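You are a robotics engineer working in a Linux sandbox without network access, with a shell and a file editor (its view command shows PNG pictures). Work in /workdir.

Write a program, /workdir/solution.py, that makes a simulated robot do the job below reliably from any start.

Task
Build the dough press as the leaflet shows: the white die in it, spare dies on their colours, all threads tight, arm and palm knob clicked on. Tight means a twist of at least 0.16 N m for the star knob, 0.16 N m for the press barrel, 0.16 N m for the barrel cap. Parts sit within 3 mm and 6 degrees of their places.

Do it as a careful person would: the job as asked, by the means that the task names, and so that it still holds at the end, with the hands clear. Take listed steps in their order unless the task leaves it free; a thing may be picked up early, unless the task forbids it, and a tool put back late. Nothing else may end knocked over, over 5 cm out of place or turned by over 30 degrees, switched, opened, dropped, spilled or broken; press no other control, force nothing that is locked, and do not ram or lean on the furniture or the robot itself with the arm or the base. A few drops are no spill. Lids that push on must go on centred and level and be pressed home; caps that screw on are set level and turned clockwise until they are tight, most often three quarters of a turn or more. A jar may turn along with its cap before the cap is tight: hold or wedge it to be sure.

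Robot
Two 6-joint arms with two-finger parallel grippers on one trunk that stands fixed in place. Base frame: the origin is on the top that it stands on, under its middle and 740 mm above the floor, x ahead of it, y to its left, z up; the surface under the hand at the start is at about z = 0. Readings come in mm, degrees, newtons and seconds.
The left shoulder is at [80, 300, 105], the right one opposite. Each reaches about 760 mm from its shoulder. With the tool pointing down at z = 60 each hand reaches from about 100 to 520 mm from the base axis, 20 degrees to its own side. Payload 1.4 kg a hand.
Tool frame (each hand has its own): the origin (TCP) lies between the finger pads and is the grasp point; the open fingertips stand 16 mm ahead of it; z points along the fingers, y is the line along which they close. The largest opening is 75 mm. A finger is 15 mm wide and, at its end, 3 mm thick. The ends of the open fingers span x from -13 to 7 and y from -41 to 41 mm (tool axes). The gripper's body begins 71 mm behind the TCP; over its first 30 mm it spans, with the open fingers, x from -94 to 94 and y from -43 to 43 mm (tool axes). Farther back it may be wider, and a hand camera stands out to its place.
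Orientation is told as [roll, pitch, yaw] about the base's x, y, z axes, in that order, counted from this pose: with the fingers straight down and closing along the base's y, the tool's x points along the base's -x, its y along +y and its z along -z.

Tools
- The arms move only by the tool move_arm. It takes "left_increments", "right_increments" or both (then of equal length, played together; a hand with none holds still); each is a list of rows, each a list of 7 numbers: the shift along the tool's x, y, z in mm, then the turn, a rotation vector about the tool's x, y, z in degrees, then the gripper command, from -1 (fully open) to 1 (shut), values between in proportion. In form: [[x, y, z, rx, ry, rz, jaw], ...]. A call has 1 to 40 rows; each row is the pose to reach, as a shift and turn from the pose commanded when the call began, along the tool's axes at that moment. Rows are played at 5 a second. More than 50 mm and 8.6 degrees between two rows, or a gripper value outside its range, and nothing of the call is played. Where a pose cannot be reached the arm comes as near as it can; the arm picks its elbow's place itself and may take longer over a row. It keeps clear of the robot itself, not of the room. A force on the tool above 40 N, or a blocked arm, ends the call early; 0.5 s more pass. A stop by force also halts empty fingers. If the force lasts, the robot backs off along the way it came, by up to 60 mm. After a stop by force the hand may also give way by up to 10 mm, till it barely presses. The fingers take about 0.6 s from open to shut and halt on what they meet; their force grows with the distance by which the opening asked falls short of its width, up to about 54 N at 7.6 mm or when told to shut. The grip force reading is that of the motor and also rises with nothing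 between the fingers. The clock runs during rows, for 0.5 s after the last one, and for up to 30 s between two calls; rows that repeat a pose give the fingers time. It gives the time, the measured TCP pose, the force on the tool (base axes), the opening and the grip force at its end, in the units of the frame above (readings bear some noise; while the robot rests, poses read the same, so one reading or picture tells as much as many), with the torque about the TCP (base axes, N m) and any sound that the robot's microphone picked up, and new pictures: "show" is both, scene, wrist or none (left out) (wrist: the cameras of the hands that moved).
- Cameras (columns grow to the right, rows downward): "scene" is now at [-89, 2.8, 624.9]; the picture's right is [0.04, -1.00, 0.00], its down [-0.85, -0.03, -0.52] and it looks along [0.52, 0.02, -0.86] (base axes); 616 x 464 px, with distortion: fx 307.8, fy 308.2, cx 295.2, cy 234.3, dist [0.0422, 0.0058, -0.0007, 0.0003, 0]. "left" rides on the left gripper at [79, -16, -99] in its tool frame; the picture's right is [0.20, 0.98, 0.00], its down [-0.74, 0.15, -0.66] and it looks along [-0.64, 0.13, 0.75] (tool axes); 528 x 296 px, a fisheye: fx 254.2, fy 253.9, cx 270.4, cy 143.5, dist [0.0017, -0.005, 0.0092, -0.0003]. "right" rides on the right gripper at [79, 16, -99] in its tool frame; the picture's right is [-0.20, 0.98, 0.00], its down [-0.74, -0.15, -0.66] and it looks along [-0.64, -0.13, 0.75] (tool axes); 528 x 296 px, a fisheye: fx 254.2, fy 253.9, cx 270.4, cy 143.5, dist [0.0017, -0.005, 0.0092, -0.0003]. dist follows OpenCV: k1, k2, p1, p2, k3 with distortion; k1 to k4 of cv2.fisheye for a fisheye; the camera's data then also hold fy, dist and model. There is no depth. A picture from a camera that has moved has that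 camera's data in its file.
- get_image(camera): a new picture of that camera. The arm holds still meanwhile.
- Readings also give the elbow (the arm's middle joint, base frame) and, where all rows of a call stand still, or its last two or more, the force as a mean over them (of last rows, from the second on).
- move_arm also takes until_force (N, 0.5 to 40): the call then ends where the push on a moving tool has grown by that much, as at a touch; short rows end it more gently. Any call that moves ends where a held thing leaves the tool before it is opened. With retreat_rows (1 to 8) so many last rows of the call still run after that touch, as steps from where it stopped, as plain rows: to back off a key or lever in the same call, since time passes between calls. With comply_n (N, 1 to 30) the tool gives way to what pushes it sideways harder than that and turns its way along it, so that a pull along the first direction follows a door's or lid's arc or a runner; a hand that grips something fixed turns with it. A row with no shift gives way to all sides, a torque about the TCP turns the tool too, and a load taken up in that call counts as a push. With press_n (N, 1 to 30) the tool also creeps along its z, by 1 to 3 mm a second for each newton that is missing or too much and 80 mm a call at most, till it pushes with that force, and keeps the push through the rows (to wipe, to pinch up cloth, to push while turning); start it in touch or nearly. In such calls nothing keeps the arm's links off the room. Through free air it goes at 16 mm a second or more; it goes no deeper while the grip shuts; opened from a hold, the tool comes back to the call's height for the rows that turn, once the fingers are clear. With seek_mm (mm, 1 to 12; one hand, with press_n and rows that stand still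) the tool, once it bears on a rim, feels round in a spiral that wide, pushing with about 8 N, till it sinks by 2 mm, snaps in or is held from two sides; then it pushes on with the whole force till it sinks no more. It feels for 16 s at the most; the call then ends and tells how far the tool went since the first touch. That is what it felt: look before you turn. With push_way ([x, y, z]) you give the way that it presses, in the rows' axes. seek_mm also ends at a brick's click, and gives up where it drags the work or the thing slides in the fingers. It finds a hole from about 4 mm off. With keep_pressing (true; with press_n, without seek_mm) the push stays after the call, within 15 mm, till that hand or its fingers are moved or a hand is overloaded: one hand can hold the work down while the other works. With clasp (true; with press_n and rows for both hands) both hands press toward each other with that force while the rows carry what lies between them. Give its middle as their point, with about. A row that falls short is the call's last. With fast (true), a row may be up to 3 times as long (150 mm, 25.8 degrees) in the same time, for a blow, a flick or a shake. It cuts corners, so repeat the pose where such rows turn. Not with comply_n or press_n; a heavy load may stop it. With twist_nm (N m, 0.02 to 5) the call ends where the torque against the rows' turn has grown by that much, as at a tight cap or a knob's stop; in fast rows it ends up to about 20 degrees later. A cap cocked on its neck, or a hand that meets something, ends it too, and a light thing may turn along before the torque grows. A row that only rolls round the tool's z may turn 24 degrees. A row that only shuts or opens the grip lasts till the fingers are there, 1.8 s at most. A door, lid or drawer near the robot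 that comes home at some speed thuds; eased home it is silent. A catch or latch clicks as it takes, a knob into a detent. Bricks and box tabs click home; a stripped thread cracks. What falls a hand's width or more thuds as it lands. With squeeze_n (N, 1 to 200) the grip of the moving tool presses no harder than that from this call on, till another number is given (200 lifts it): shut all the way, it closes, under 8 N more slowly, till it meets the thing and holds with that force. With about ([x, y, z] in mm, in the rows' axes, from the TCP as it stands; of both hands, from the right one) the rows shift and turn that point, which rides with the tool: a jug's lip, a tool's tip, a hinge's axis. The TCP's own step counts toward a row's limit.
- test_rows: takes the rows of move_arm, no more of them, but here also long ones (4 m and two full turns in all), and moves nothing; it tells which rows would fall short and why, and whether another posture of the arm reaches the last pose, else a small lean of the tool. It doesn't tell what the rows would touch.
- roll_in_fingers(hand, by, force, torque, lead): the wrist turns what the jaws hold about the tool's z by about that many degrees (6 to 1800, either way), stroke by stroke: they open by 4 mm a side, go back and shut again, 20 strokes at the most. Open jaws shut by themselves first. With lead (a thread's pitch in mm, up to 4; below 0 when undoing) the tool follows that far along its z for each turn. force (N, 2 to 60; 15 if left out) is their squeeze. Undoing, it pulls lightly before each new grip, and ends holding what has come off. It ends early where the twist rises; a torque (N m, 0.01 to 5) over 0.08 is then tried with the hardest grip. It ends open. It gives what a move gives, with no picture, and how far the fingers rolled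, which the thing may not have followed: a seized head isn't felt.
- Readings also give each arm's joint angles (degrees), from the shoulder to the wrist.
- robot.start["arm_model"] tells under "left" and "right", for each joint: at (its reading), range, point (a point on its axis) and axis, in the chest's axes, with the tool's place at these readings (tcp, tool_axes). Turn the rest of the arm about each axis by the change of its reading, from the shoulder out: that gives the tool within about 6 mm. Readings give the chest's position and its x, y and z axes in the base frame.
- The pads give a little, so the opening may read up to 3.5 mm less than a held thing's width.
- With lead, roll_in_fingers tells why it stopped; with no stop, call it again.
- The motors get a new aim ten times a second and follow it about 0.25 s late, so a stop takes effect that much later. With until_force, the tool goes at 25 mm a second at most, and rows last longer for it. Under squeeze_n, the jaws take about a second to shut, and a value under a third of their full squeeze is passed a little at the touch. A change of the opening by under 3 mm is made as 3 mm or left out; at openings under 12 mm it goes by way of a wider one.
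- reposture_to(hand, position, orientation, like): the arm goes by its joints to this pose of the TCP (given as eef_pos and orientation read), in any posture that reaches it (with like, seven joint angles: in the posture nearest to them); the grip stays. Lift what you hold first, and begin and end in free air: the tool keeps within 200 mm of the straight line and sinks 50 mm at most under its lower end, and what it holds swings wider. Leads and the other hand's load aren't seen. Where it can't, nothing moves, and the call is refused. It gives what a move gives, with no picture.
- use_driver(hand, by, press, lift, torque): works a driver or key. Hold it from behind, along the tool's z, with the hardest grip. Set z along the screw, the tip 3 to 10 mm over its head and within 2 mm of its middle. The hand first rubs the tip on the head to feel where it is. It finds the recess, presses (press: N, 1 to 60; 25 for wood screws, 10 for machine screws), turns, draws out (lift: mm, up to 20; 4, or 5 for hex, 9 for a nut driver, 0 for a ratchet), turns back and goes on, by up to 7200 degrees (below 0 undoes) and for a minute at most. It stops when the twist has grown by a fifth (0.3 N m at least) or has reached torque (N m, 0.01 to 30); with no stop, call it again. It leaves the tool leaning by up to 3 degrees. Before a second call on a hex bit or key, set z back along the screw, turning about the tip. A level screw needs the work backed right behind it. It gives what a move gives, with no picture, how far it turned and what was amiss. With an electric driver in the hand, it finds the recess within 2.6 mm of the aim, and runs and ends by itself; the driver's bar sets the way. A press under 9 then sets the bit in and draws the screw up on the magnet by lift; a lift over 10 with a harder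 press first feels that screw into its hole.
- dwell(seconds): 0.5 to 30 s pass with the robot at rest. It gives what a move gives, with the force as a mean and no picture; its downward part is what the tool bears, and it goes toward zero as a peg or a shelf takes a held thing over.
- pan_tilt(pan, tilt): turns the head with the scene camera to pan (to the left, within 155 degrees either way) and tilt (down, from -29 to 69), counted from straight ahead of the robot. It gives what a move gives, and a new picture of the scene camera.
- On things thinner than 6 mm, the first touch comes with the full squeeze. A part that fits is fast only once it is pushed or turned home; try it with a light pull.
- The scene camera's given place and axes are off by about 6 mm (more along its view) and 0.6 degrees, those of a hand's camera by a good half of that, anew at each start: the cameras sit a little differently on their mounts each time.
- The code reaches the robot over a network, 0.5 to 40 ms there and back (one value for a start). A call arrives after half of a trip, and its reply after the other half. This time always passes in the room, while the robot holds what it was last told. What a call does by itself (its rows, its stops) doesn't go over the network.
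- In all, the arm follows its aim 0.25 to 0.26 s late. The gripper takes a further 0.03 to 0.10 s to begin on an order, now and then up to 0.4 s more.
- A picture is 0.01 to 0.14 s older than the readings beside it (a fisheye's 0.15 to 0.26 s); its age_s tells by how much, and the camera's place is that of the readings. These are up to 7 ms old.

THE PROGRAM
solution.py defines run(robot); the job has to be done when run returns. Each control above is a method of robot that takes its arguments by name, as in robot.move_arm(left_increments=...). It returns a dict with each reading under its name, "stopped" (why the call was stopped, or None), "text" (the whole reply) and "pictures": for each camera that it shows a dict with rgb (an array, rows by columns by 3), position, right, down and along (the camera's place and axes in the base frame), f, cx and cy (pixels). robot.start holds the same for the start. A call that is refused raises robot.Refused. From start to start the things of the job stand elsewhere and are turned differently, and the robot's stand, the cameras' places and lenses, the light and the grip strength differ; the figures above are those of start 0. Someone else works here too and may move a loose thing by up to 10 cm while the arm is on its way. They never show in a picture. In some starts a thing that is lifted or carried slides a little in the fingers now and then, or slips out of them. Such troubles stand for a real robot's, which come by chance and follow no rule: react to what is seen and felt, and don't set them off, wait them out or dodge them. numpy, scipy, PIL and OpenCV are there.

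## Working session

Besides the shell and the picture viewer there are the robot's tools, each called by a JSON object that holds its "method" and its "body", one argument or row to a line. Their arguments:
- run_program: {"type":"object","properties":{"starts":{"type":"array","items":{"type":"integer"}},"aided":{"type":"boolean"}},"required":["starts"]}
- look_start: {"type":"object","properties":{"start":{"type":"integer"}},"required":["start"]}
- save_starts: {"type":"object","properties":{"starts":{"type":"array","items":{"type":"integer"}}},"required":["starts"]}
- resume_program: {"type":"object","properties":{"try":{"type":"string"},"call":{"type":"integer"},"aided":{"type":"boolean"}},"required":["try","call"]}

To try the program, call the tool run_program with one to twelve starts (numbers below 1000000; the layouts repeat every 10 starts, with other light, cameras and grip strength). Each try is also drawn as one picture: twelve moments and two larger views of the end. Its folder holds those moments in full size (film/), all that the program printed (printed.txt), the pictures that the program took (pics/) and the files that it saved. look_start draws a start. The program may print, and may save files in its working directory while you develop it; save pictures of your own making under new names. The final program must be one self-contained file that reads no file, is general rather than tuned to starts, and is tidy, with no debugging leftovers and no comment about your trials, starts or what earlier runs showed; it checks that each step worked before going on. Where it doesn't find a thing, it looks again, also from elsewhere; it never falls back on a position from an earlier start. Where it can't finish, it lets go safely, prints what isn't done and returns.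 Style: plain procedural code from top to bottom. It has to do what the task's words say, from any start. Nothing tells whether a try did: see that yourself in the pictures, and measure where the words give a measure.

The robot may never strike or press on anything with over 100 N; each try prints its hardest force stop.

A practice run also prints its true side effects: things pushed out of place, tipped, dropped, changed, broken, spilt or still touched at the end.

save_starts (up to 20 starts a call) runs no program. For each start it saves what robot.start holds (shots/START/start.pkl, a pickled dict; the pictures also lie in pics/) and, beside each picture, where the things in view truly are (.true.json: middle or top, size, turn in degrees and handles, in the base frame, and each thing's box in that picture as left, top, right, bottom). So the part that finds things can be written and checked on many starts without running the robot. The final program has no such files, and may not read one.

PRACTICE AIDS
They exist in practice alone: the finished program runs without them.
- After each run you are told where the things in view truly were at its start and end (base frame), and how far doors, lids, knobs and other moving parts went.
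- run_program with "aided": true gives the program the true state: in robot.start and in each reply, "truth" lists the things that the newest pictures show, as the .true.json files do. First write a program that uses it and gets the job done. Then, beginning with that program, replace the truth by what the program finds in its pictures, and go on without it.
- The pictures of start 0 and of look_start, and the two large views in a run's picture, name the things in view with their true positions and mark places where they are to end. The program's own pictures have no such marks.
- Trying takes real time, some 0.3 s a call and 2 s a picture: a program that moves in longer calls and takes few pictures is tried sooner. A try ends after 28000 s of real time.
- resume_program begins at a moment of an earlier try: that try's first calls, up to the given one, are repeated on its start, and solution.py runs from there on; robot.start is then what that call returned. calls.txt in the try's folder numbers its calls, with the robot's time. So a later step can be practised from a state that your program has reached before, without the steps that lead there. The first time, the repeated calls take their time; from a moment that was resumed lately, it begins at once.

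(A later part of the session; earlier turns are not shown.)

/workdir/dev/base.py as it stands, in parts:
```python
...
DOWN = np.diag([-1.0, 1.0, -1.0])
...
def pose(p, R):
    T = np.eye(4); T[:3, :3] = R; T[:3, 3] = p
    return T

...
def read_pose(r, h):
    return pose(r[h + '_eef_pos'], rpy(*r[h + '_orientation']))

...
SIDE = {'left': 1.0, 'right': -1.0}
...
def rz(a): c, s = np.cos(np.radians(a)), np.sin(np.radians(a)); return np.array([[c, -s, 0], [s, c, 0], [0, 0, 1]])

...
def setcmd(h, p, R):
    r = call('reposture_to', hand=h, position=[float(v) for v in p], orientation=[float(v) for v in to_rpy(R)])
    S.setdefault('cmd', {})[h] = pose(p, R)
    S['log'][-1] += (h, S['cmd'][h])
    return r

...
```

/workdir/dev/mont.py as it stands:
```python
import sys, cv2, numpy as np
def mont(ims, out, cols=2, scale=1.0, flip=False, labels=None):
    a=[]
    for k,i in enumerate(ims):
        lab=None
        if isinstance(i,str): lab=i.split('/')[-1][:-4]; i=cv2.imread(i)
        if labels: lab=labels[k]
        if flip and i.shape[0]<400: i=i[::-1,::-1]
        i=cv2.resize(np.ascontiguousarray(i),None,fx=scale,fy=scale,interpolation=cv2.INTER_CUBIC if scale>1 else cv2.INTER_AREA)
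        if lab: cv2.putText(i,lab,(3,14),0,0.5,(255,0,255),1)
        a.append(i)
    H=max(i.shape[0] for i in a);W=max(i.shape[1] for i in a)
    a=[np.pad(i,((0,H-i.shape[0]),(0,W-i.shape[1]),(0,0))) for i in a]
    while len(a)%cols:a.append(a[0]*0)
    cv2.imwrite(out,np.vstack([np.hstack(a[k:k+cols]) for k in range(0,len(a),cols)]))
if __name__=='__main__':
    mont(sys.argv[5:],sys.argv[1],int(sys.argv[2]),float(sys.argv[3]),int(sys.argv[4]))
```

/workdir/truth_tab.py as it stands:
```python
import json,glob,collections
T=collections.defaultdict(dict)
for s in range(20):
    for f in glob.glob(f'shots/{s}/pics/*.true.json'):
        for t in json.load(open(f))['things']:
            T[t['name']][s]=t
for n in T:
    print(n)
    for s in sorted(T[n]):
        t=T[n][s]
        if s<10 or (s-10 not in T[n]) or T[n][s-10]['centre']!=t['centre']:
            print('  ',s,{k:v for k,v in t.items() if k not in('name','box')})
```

View /workdir/pics/a.png

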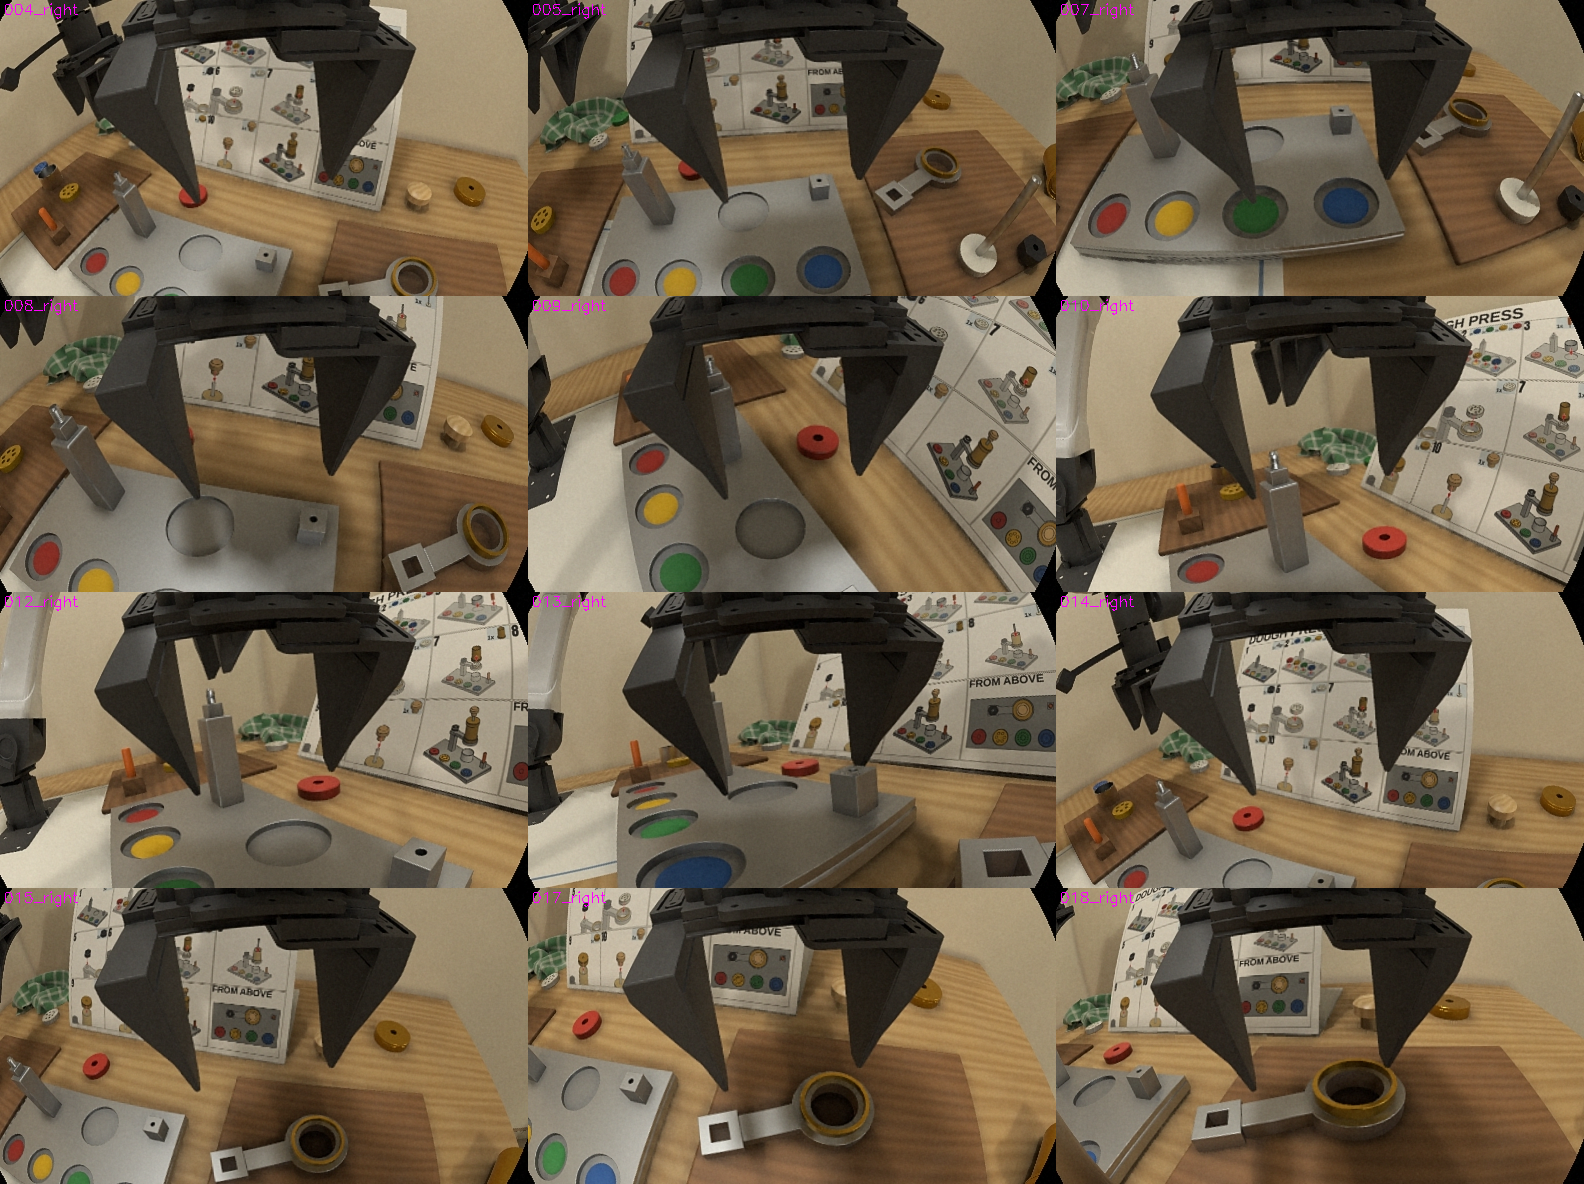

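View /workdir/pics/b.png

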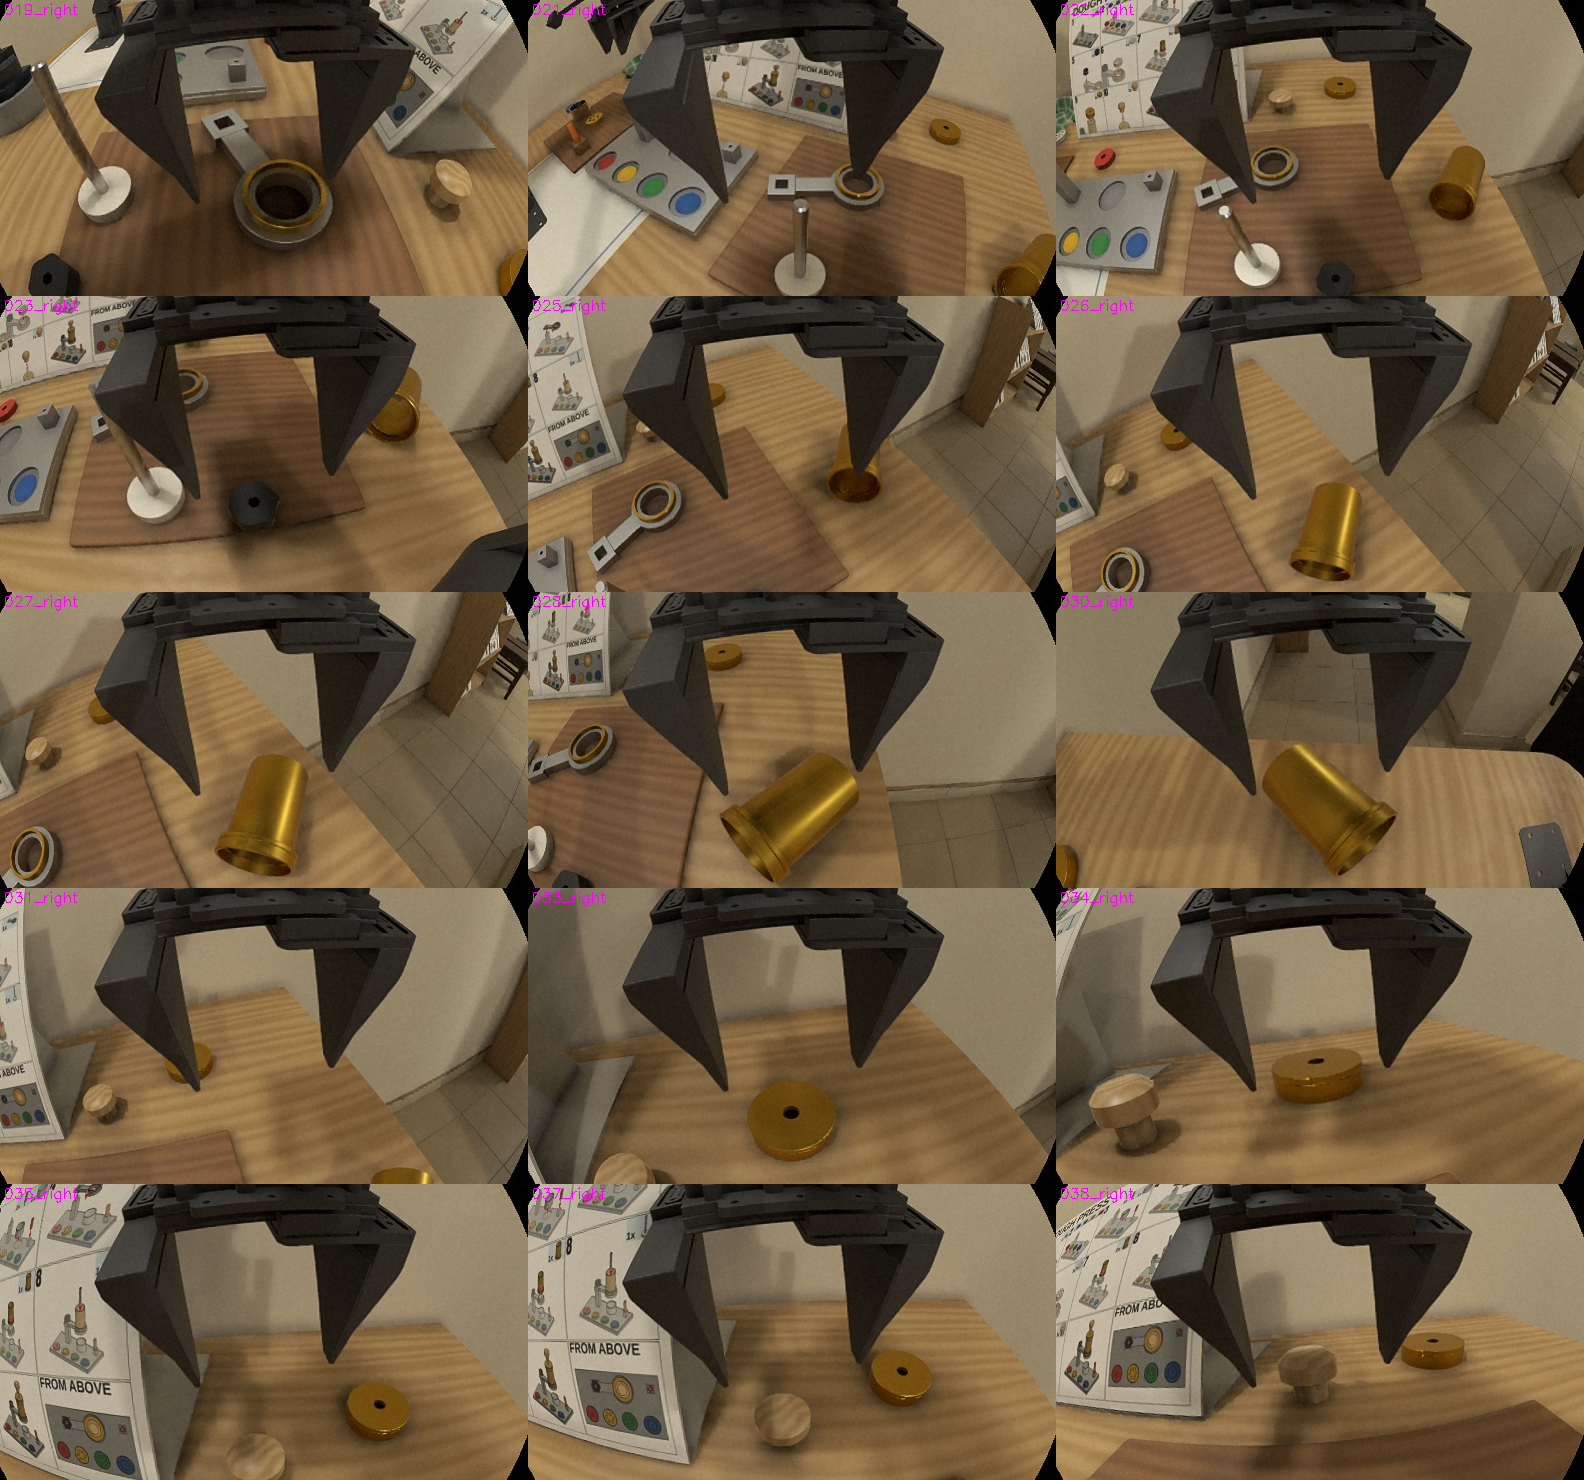

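View /workdir/pics/c.png

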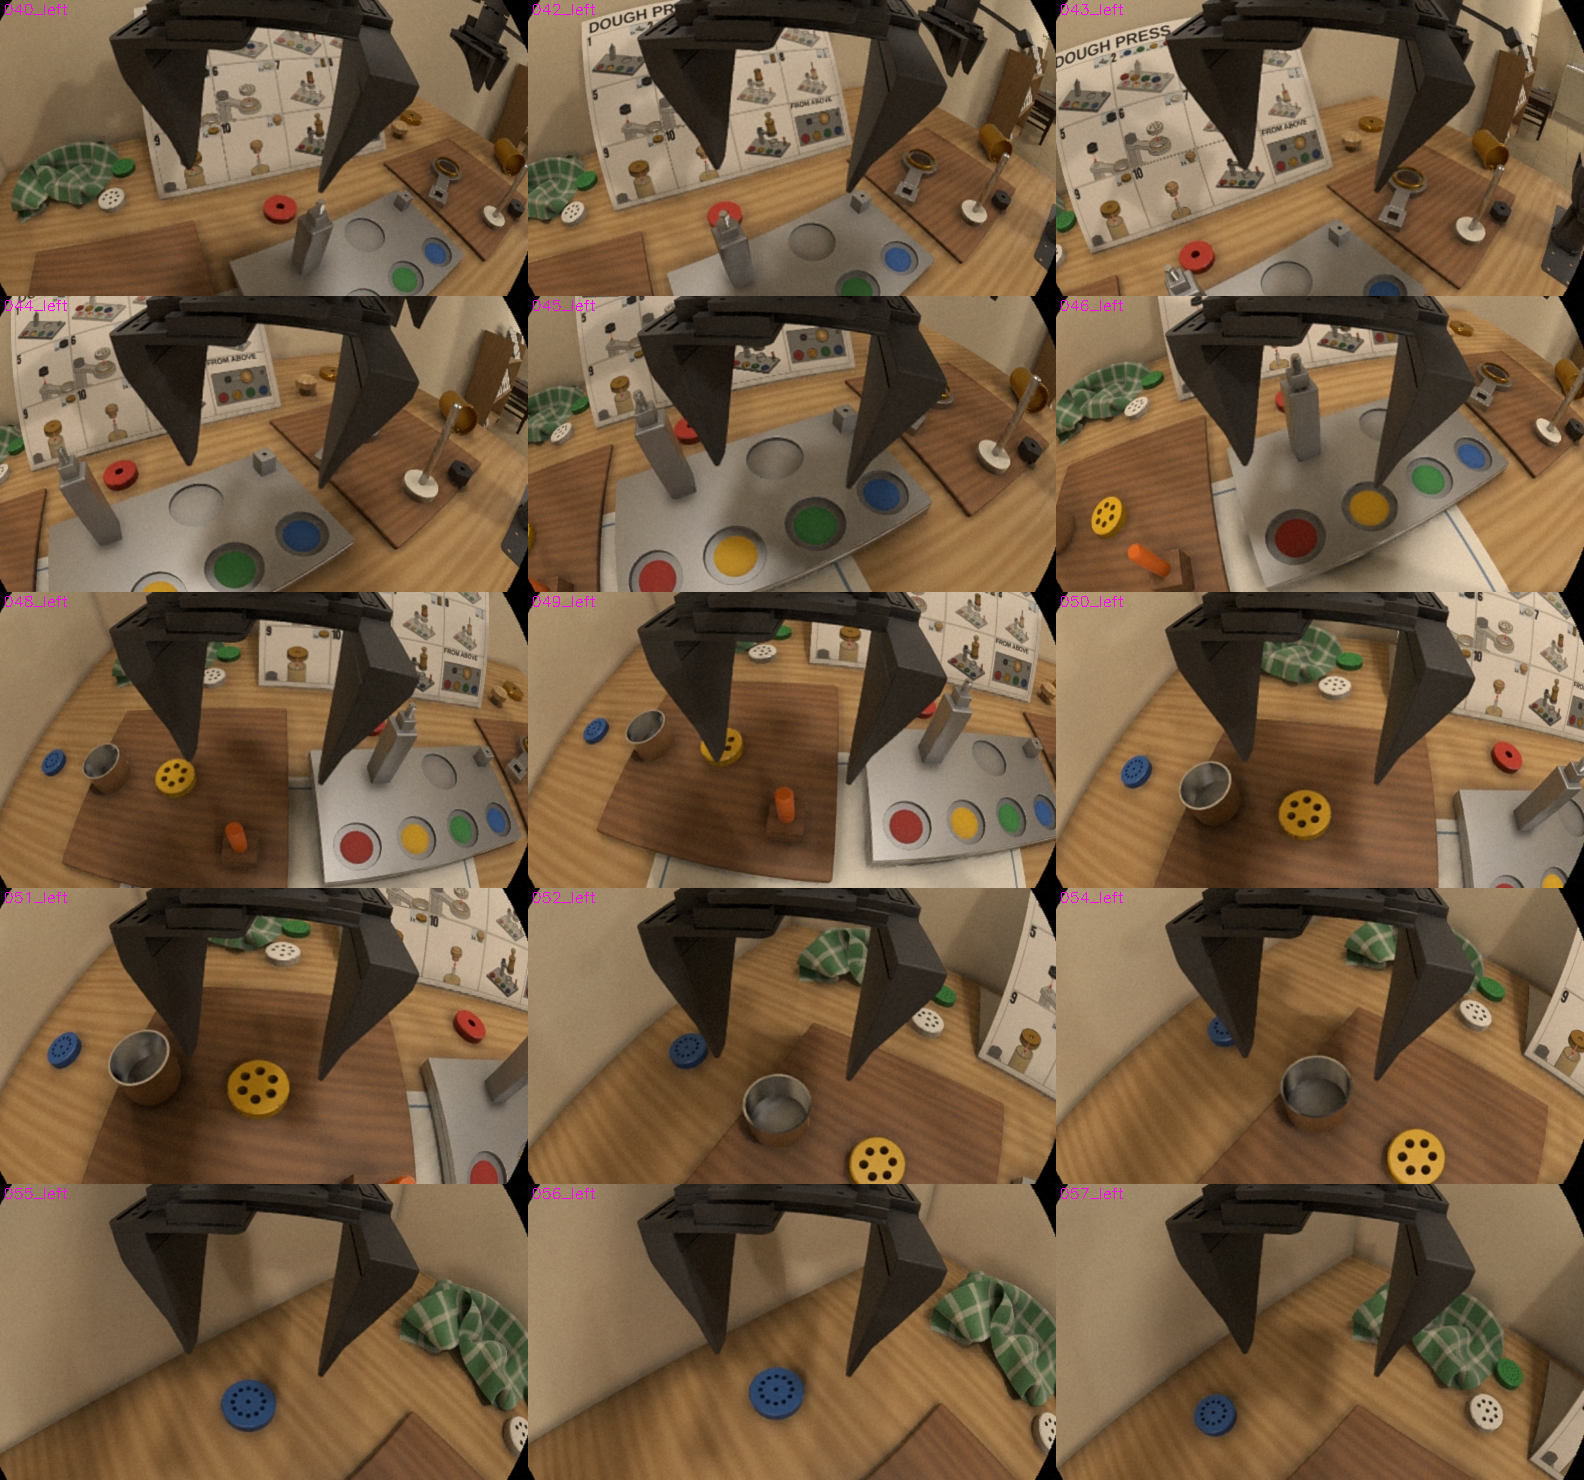

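```bash
cd /workdir; cat > dev/crop.py <<'E'
import cv2,sys,numpy as np
from mont import mont
def crop(f,x,y,w=100,h=100,g=1.3):
    i=cv2.imread(f)
    if i.shape[0]<400:i=i[::-1,::-1]
    return cv2.convertScaleAbs(i[max(y,0):y+h,max(x,0):x+w],alpha=g)
E
cd dev; python3 -c "
from crop import *
P='../runs/004_start3/pics/%s.png'
mont([crop(P%'010_right',175,145,90,90),crop(P%'008_right',25,100,90,90),crop(P%'012_right',380,206,90,90),crop(P%'019_right',238,160,90,90),crop(P%'018_right',250,160,100,90),crop(P%'018_right',130,185,90,90),crop(P%'034_right',25,175,90,90),crop(P%'034_right',215,140,95,90),crop(P%'023_right',210,165,90,90),crop(P%'023_right',110,150,90,90),crop(P%'049_left',215,175,90,90),crop(P%'054_left',215,160,90,90),crop(P%'028_right',190,200,90,90),crop(P%'007_right',245,160,90,90),crop(P%'051_left',215,155,90,90),crop(P%'013_right',280,155,90,90)],'../pics/a.png',4,4)
"
```

```text
(no output)
```

View /workdir/pics/a.png

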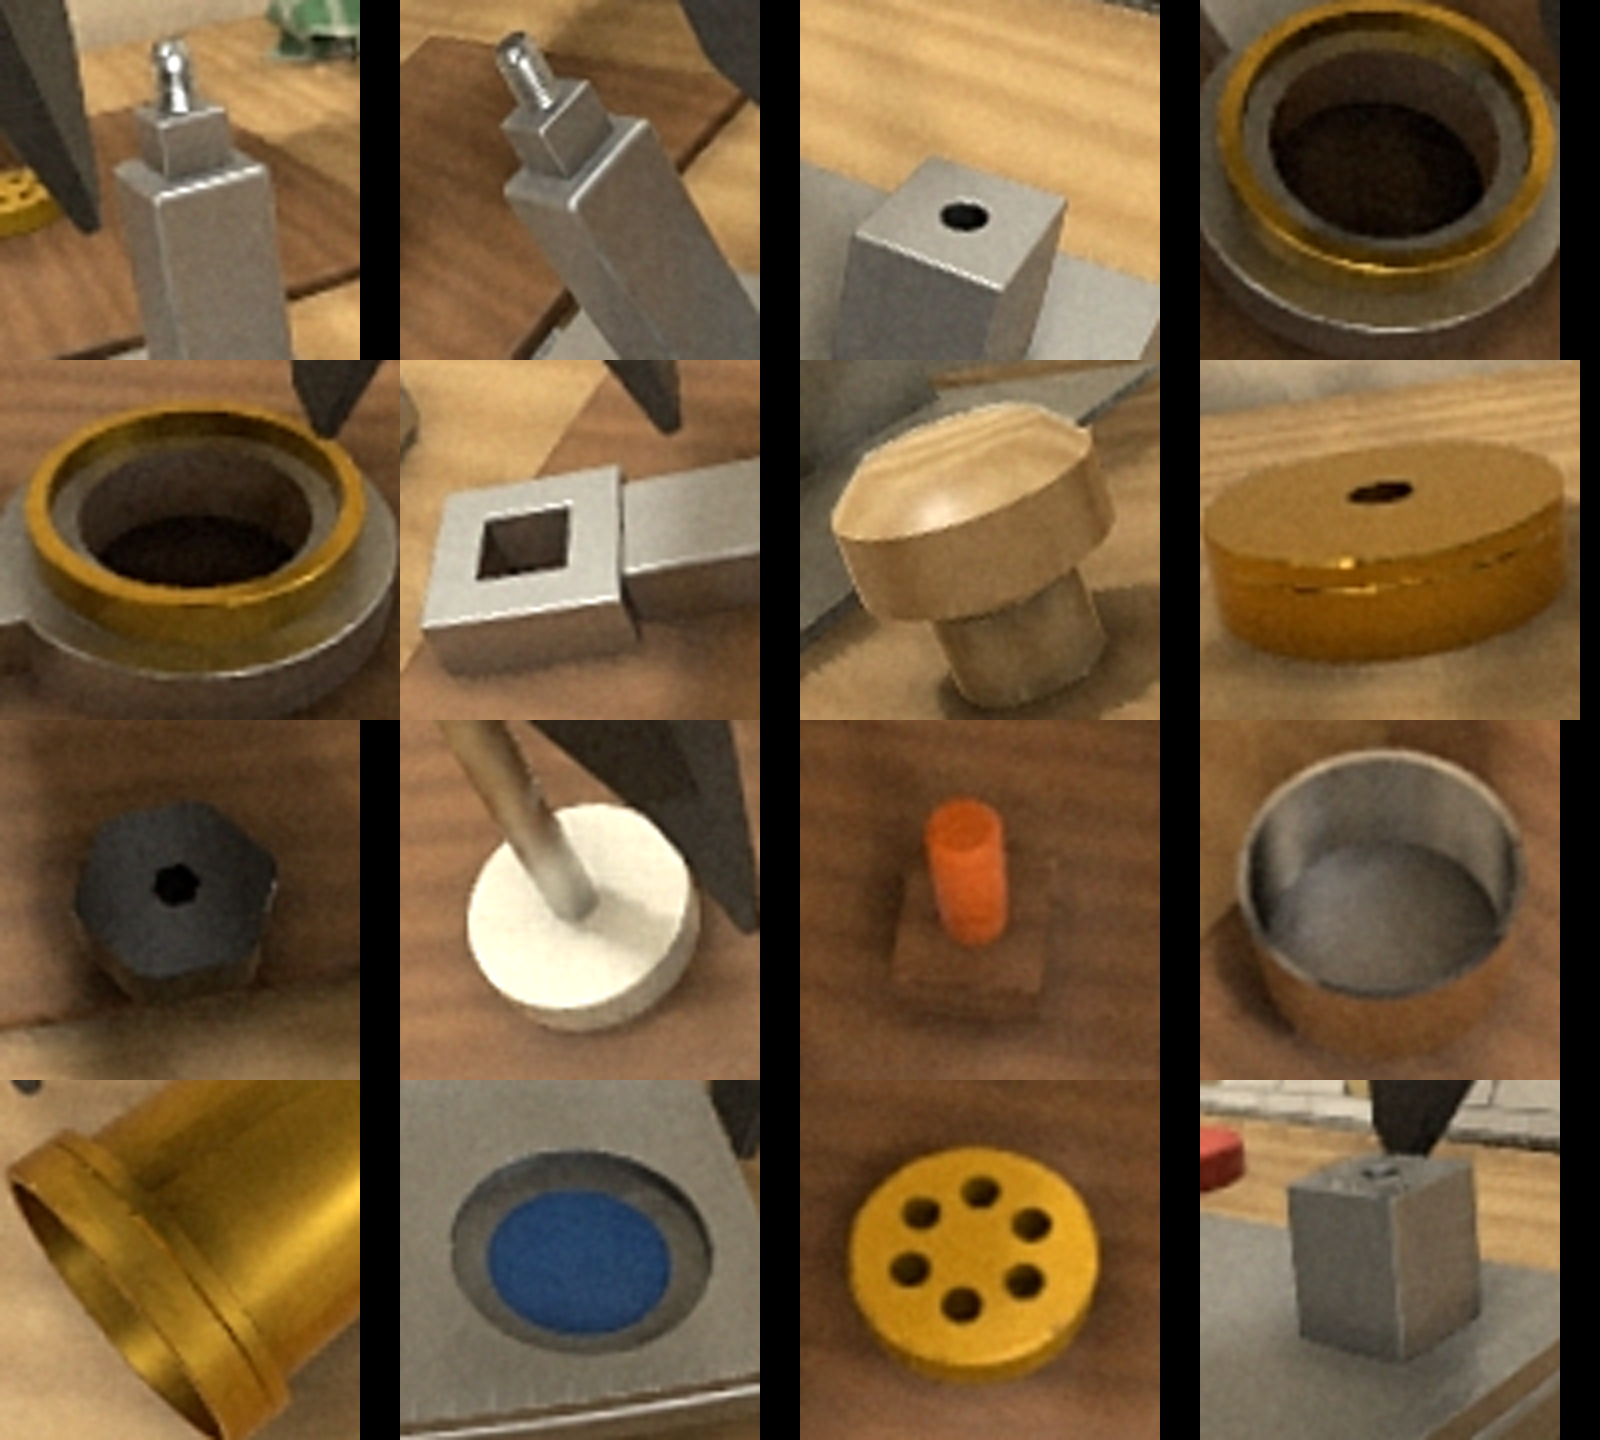

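```bash
cd /workdir
cat > dev/vis.py <<'E'
from base import *
inv = np.linalg.inv

def apply(T, P):
    return P @ T[:3, :3].T + T[:3, 3]

def unit(v):
    return v / np.linalg.norm(v, axis=-1, keepdims=True)

def project(pic, P):
    z = np.maximum(P[..., 2], 1e-3)
    r = np.maximum(np.hypot(P[..., 0], P[..., 1]), 1e-9)
    k = pic['dist']
    if pic['model'] == 'fisheye':
        a = np.arctan2(r, P[..., 2]); a2 = a * a
        s = a * (1 + a2 * (k[0] + a2 * (k[1] + a2 * (k[2] + a2 * k[3])))) / r
        x, y = P[..., 0] * s, P[..., 1] * s
    else:
        x, y = P[..., 0] / z, P[..., 1] / z
        r2 = np.minimum(x * x + y * y, 9.0)
        s = 1 + r2 * (k[0] + r2 * (k[1] + r2 * k[4]))
        x, y = x * s + 2 * k[2] * x * y + k[3] * (r2 + 2 * x * x), y * s + 2 * k[3] * x * y + k[2] * (r2 + 2 * y * y)
    return np.stack([pic['f'] * x + pic['cx'], pic['fy'] * y + pic['cy']], -1)

def rays(pic, uv):
    K = np.array([[pic['f'], 0, pic['cx']], [0, pic['fy'], pic['cy']], [0, 0, 1]])
    uv = np.asarray(uv, float).reshape(-1, 1, 2)
    f = cv2.fisheye.undistortPoints if pic['model'] == 'fisheye' else cv2.undistortPoints
    xy = f(uv, K, np.asarray(pic['dist'], float)).reshape(-1, 2)
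    return unit(np.c_[xy, np.ones(len(xy))])

def given_pose(pic):
    U, _, V = np.linalg.svd(np.array([pic['right'], pic['down'], pic['along']]).T)
    return pose(pic['position'], U @ V)

def twist(x):
    return pose(x[:3], cv2.Rodrigues(np.asarray(x[3:], float))[0])

def untwist(T):
    return np.r_[T[:3, 3], Rot.from_matrix(T[:3, :3]).as_rotvec()]

def adjoint(T):
    R, p = T[:3, :3], T[:3, 3]
    A = np.zeros((6, 6)); A[:3, :3] = A[3:, 3:] = R
    A[:3, 3:] = np.cross(p, R.T).T
    return A

def spread(T, mm, deg):
    A = adjoint(T) * np.r_[np.broadcast_to(mm, 3), np.radians(np.broadcast_to(deg, 3))]
    return A @ A.T

# ---- shapes
def ring(r, z, x=0.0, y=0.0, w=1.0, n=None):
    a = np.linspace(0, 2 * np.pi, n or int(max(12, 2.4 * r)), endpoint=False)
    c, s, o = np.cos(a), np.sin(a), np.zeros_like(a)
    return np.c_[x + r * c, y + r * s, z + o, -s, c, o, o, o + w]

def line(p, q, w=1.0, r0=0.0, r1=None, gap=3.0, n=None):
    p, q = np.array(p, float), np.array(q, float)
    n = n or int(max(2, np.linalg.norm(q - p) / gap))
    t = (np.arange(n)[:, None] + 0.5) / n
    return np.c_[p + t * (q - p), np.tile(unit(q - p), (n, 1)), r0 + t * ((r0 if r1 is None else r1) - r0), np.full(n, w)]

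def sides(r, z0, z1, x=0.0, y=0.0, w=1.0, n=None):
    return np.r_[line((x, y, z0), (x, y, z1), w, r, n=n), line((x, y, z0), (x, y, z1), w, -r, n=n)]

def corners(a, b, x=0.0, y=0.0):
    return [(x + a, y + b), (x - a, y + b), (x - a, y - b), (x + a, y - b)]

def outline(cs, z, w=1.0, gap=3.0, n=None):
    return np.vstack([line((*cs[k - 1], z), (*cs[k], z), w, gap=gap, n=n) for k in range(len(cs))])

def uprights(cs, z0, z1, w=1.0, n=None):
    return np.vstack([line((*c, z0), (*c, z1), w, n=n) for c in cs])

def inside(part, P):
    hit = np.zeros(P.shape[:-1], bool)
    for sign, x, y, a, b, z0, z1 in part['solids']:
        dx, dy = P[..., 0] - x, P[..., 1] - y
        m = (dx * dx + dy * dy < a * a) if b is None else (abs(dx) < a) & (abs(dy) < b)
        m &= (P[..., 2] > z0) & (P[..., 2] < z1)
        hit = hit | m if sign > 0 else hit & ~m
    return hit

STEPS = 0.7 * 1.125 ** np.arange(48)

def edge_points(part, T):
    E = part['edges']
    eye = inv(T)[:3, 3]
    P = E[:, :3].copy()
    d = (eye - P)[:, :2]
    L = np.maximum(np.linalg.norm(d, axis=1), abs(E[:, 6]) + 1e-3); d = d / L[:, None]
    c = E[:, 6] / L
    P[:, :2] += E[:, 6:7] * (d * c[:, None] + np.c_[-d[:, 1], d[:, 0]] * np.sqrt(1 - c * c)[:, None])
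    return P

def visible(pic, part, T, others=()):
    P = edge_points(part, T)
    Pc = apply(T, P)
    uv = project(pic, Pc)
    H, W = pic['rgb'].shape[:2]
    ok = (uv[:, 0] > 4) & (uv[:, 0] < W - 5) & (uv[:, 1] > 4) & (uv[:, 1] < H - 5) & (Pc[:, 2] > 10)
    if 'free' in pic:
        ok[ok] = pic['free'][uv[ok, 1].astype(int), uv[ok, 0].astype(int)]
    idx = np.flatnonzero(ok)
    Q = Pc[idx, None] - unit(Pc[idx])[:, None] * STEPS[:, None]
    hid = inside(part, apply(inv(T), Q)).any(1)
    for other, To in others:
        hid |= inside(other, apply(inv(To), Q)).any(1)
    return idx[~hid]

def prepare(pic):
    im = cv2.GaussianBlur(pic['rgb'].astype(np.float32), (0, 0), 0.6)
    mix = np.array([[0.33, 0.34, 0.33], [1.0, -1.0, 0.0], [0.5, 0.5, -1.0]], np.float32)
    pic['mixed'] = im @ mix.T
    pic['level'] = cv2.GaussianBlur(pic['mixed'][..., 0], (0, 0), 2.5) + 25
    gx = cv2.Sobel(pic['mixed'], -1, 1, 0, scale=1 / 8) / pic['level'][..., None]
    gy = cv2.Sobel(pic['mixed'], -1, 0, 1, scale=1 / 8) / pic['level'][..., None]
    xx, xy, yy = (gx * gx).sum(-1), (gx * gy).sum(-1), (gy * gy).sum(-1)
    mag = np.sqrt(np.maximum(np.hypot(xx - yy, 2 * xy), 0))
    ang = 0.5 * np.arctan2(2 * xy, xx - yy)
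    power = mag * mag / (mag * mag + 0.045 ** 2)
    pic['ridges'] = np.array([power * np.cos(ang - k * np.pi / 8) ** 8 for k in range(8)], np.float32)
    pic['blurred'] = {}
    return pic

def ridges(pic, width):
    if width not in pic['blurred']:
        out = []
        for E in pic['ridges']:
            if width >= 2:
                E = cv2.dilate(E, cv2.getStructuringElement(cv2.MORPH_ELLIPSE, (int(width) | 1,) * 2))
            out.append(cv2.GaussianBlur(E, (0, 0), width * 0.7))
        out = np.array(out)
        pic['blurred'][width] = out - 0.6 * out.mean(0)
    return pic['blurred'][width]

def normals(pic, part, T, idx):
    Pc = apply(T, edge_points(part, T)[idx])
    uv = project(pic, Pc)
    t = project(pic, Pc + 0.2 * part['edges'][idx, 3:6] @ T[:3, :3].T) - uv
    t = unit(t + 1e-9)
    return Pc, uv, np.c_[-t[:, 1], t[:, 0]]

def search(pic, part, T, cov, others=(), count=1500, keep=3):
    idx = visible(pic, part, T, others)
    if len(idx) < 12: return [T]
    idx = idx[::max(1, len(idx) // 150)]
    Pc, uv, n = normals(pic, part, T, idx)
    o = np.round(np.arctan2(n[:, 1], n[:, 0]) / np.pi * 8).astype(int) % 8
    w = part['edges'][idx, 7]
    H, W = pic['rgb'].shape[:2]
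    rng = np.random.default_rng(0)
    L = np.linalg.cholesky(cov + 1e-10 * np.eye(6))
    mid = Pc.mean(0)
    def moved(Z):
        X = Z @ L.T
        R = Rot.from_rotvec(X[:, 3:]).as_matrix()
        return R, mid + X[:, :3] + np.cross(X[:, 3:], mid) - R @ mid
    def score(Z, width):
        R, t = moved(Z)
        q = np.round(project(pic, Pc @ R.transpose(0, 2, 1) + t[:, None])).astype(int)
        v = ridges(pic, width)[o, np.clip(q[..., 1], 0, H - 1), np.clip(q[..., 0], 0, W - 1)]
        return v @ w / w.sum() - 0.002 * (Z * Z).sum(1)
    Z = rng.normal(size=(count, 6)); Z[0] = 0
    R, t = moved(Z[:50])
    px = np.sqrt(((project(pic, Pc @ R.transpose(0, 2, 1) + t[:, None]) - uv) ** 2).sum(-1).mean())
    widths = [x for x in (6, 4, 2.5, 1.5, 1) if x <= max(1.5, px / 2.5)]
    s = score(Z, widths[0])
    Z = Z[np.argsort(-s)[:20]]
    for width in widths:
        for _ in range(3):
            cand = Z[:, None] + rng.normal(size=(len(Z), 24, 6)) * min(0.7, 1.3 * width / px) * rng.uniform(0.3, 1.3, (len(Z), 24, 1))
            cand[:, 0] = Z
            s = score(cand.reshape(-1, 6), width).reshape(len(Z), -1)
            Z = cand[np.arange(len(Z)), s.argmax(1)]
        Z = Z[np.argsort(-s.max(1))[:max(keep, int(len(Z) * 0.65))]]
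    R, t = moved(Z[:keep])
    return [pose(b, a) @ T for a, b in zip(R, t)]

OFFS = np.arange(-6, 6.01, 0.5)

def profiles(pic, uv, n):
    t = np.c_[n[:, 1], -n[:, 0]]
    acc = 0
    for k in (-1.0, 0.0, 1.0):
        g = (uv[:, None] + n[:, None] * OFFS[:, None] + k * t[:, None]).astype(np.float32)
        acc = acc + cv2.remap(pic['mixed'], g[..., 0], g[..., 1], cv2.INTER_CUBIC, borderMode=cv2.BORDER_REPLICATE) / 3
    d = np.linalg.norm(acc[:, 2:] - acc[:, :-2], axis=-1)
    return d / pic['level'][uv[:, 1].astype(int), uv[:, 0].astype(int)][:, None]

def matches(pic, uv, n, sigma):
    d = profiles(pic, uv, n)
    a, b, c = d[:, :-2], d[:, 1:-1], d[:, 2:]
    peak = (b >= a) & (b > c)
    at = OFFS[2:-2] + 0.25 * (a - c) / np.minimum(a - 2 * b + c, -1e-6) * peak
    power = b * b / (b * b + 0.045 ** 2)
    k = (peak * power * np.sqrt(b) * np.exp(-0.5 * (at / sigma) ** 2)).argmax(1)
    i = np.arange(len(k))
    return at[i, k], power[i, k] * peak[i, k]

def jacobian(pic, Pc, n):
    uv = project(pic, Pc)
    G = np.stack([((project(pic, Pc + 0.01 * e) - uv) * n).sum(1) * 100 for e in np.eye(3)], 1)
    return np.c_[G, np.cross(Pc, G)]

def refine(pic, part, T, T0, cov, others=()):
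    info = inv(cov + 1e-10 * np.eye(6))
    out = dict(T=T, H=np.zeros((6, 6)), score=0.0, seen=0.0, n=0, far=0.0)
    for it, sigma in enumerate((2.5, 2.0, 1.5, 1.2, 1.0, 0.8, 0.8)):
        if it in (0, 3):
            idx = visible(pic, part, T, others)
            if len(idx) < 10: return out
        Pc, uv, n = normals(pic, part, T, idx)
        uv = np.clip(uv, 0, np.array(pic['rgb'].shape[1::-1]) - 1)
        r, power = matches(pic, uv, n, sigma)
        J = jacobian(pic, Pc, n)
        w0 = part['edges'][idx, 7]
        fit = power / (1 + (r / (0.7 * sigma)) ** 2) ** 2
        w = w0 * fit / 0.7 ** 2
        H = (J.T * w) @ J
        mid = pose(Pc.mean(0), np.eye(3))
        e = adjoint(mid) @ untwist(inv(mid) @ T @ inv(T0) @ mid)
        x = np.linalg.solve(H + info, J.T @ (w * r) - info @ e)
        T = mid @ twist(adjoint(inv(mid)) @ x) @ inv(mid) @ T
    good = power * np.exp(-0.5 * (r / 0.8) ** 2)
    return dict(T=T, H=H, score=float(good @ w0 / w0.sum()), seen=float(w0.sum() / part['edges'][:, 7].sum()), n=len(idx), far=float(e @ info @ e),
                idx=idx, uv=uv, nrm=n, r=r, good=good)

def fit(pic, part, T, cov, others=(), keep=3, count=1500):
    res = [refine(pic, part, X, T, cov, others) for X in search(pic, part, T, cov, others, count, keep) + [T]]
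    return max(res, key=lambda f: f['score'] * f['seen'] ** 0.3 - 0.002 * f['far'])

def draw(pic, fits, k=2):
    im = cv2.resize(np.ascontiguousarray(pic['rgb'][..., ::-1]), None, fx=k, fy=k, interpolation=cv2.INTER_CUBIC)
    for f in fits:
        for u, g in zip(f.get('uv', []), f.get('good', [])):
            x, y = np.round((u + 0.5) * k - 0.5).astype(int)
            im[max(y - (k > 2), 0):y + 1, max(x - (k > 2), 0):x + 1] = (0, 255, 0) if g > 0.4 else (255, 0, 255)
    return im[::-1, ::-1].copy() if pic['model'] == 'fisheye' else im
E
cat > dev/data.py <<'E'
from vis import *
np.set_printoptions(precision=2,suppress=True,linewidth=200)
def load(run):
    L=pickle.load(open(f'/workdir/runs/{run}/log.pkl','rb'))
    out=[];last=None
    for k,l in enumerate(L):
        r=l[2]
        if 'left_eef_pos' in r:last=r
        for c,p in r.get('pictures',{}).items():
            p=dict(p);p['cam']=c;p['r']=last;p['k']=k+1;p['truth']={t['name']:t for t in r.get('truth',[])}
            out.append(p)
    return out
def tpose(t):
    return pose([t['centre'][0],t['centre'][1],t['foot_top_z'][0]],rz(t['yaw']))
E
cd dev; python3 -c "
from data import *
P=load('004_start3')
p=P[0];print({k:v for k,v in p.items() if k not in('rgb','r','truth')})
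print([(p['k'],p['cam'][0]) for p in P])
for h in SIDE:
  for p in P:
    if p['cam']==h: print(repr((inv(read_pose(p['r'],h))@given_pose(p))[:3]));break
"
```

```text
{'position': array([200.6, -78.4, 263.5]), 'right': array([-0.41,  0.91,  0.07]), 'down': array([0.53, 0.17, 0.83]), 'along': array([ 0.74,  0.38, -0.55]), 'f': 254.2, 'cx': 270.4, 'cy': 143.5, 'fy': 253.9, 'dist': array([ 0.  , -0.01,  0.01, -0.  ]), 'model': 'fisheye', 'age_s': 0.205, 'cam': 'right', 'k': 3}
[(3, 'r'), (4, 'r'), (5, 'r'), (6, 'r'), (7, 'r'), (8, 'r'), (9, 'r'), (10, 'r'), (11, 'r'), (12, 'r'), (13, 'r'), (14, 'r'), (15, 'r'), (16, 'r'), (17, 'r'), (18, 'r'), (19, 'r'), (20, 'r'), (21, 'r'), (22, 'r'), (23, 'r'), (24, 'r'), (25, 'r'), (26, 'r'), (27, 'r'), (28, 'r'), (29, 'r'), (30, 'r'), (31, 'l'), (32, 'l'), (33, 'l'), (34, 'l'), (35, 'l'), (36, 'l'), (37, 'l'), (38, 'l'), (39, 'l'), (40, 'l'), (41, 'l'), (42, 'l'), (43, 'l'), (44, 'l'), (45, 'l'), (46, 'l'), (47, 'l'), (48, 'l')]
array([[  0.2 ,  -0.74,  -0.64,  78.66],
       [  0.98,   0.15,   0.13, -16.11],
       [ -0.  ,  -0.66,   0.75, -99.3 ]])
array([[ -0.2 ,  -0.74,  -0.64,  78.52],
       [  0.98,  -0.15,  -0.13,  14.69],
       [ -0.  ,  -0.66,   0.75, -98.57]])
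```

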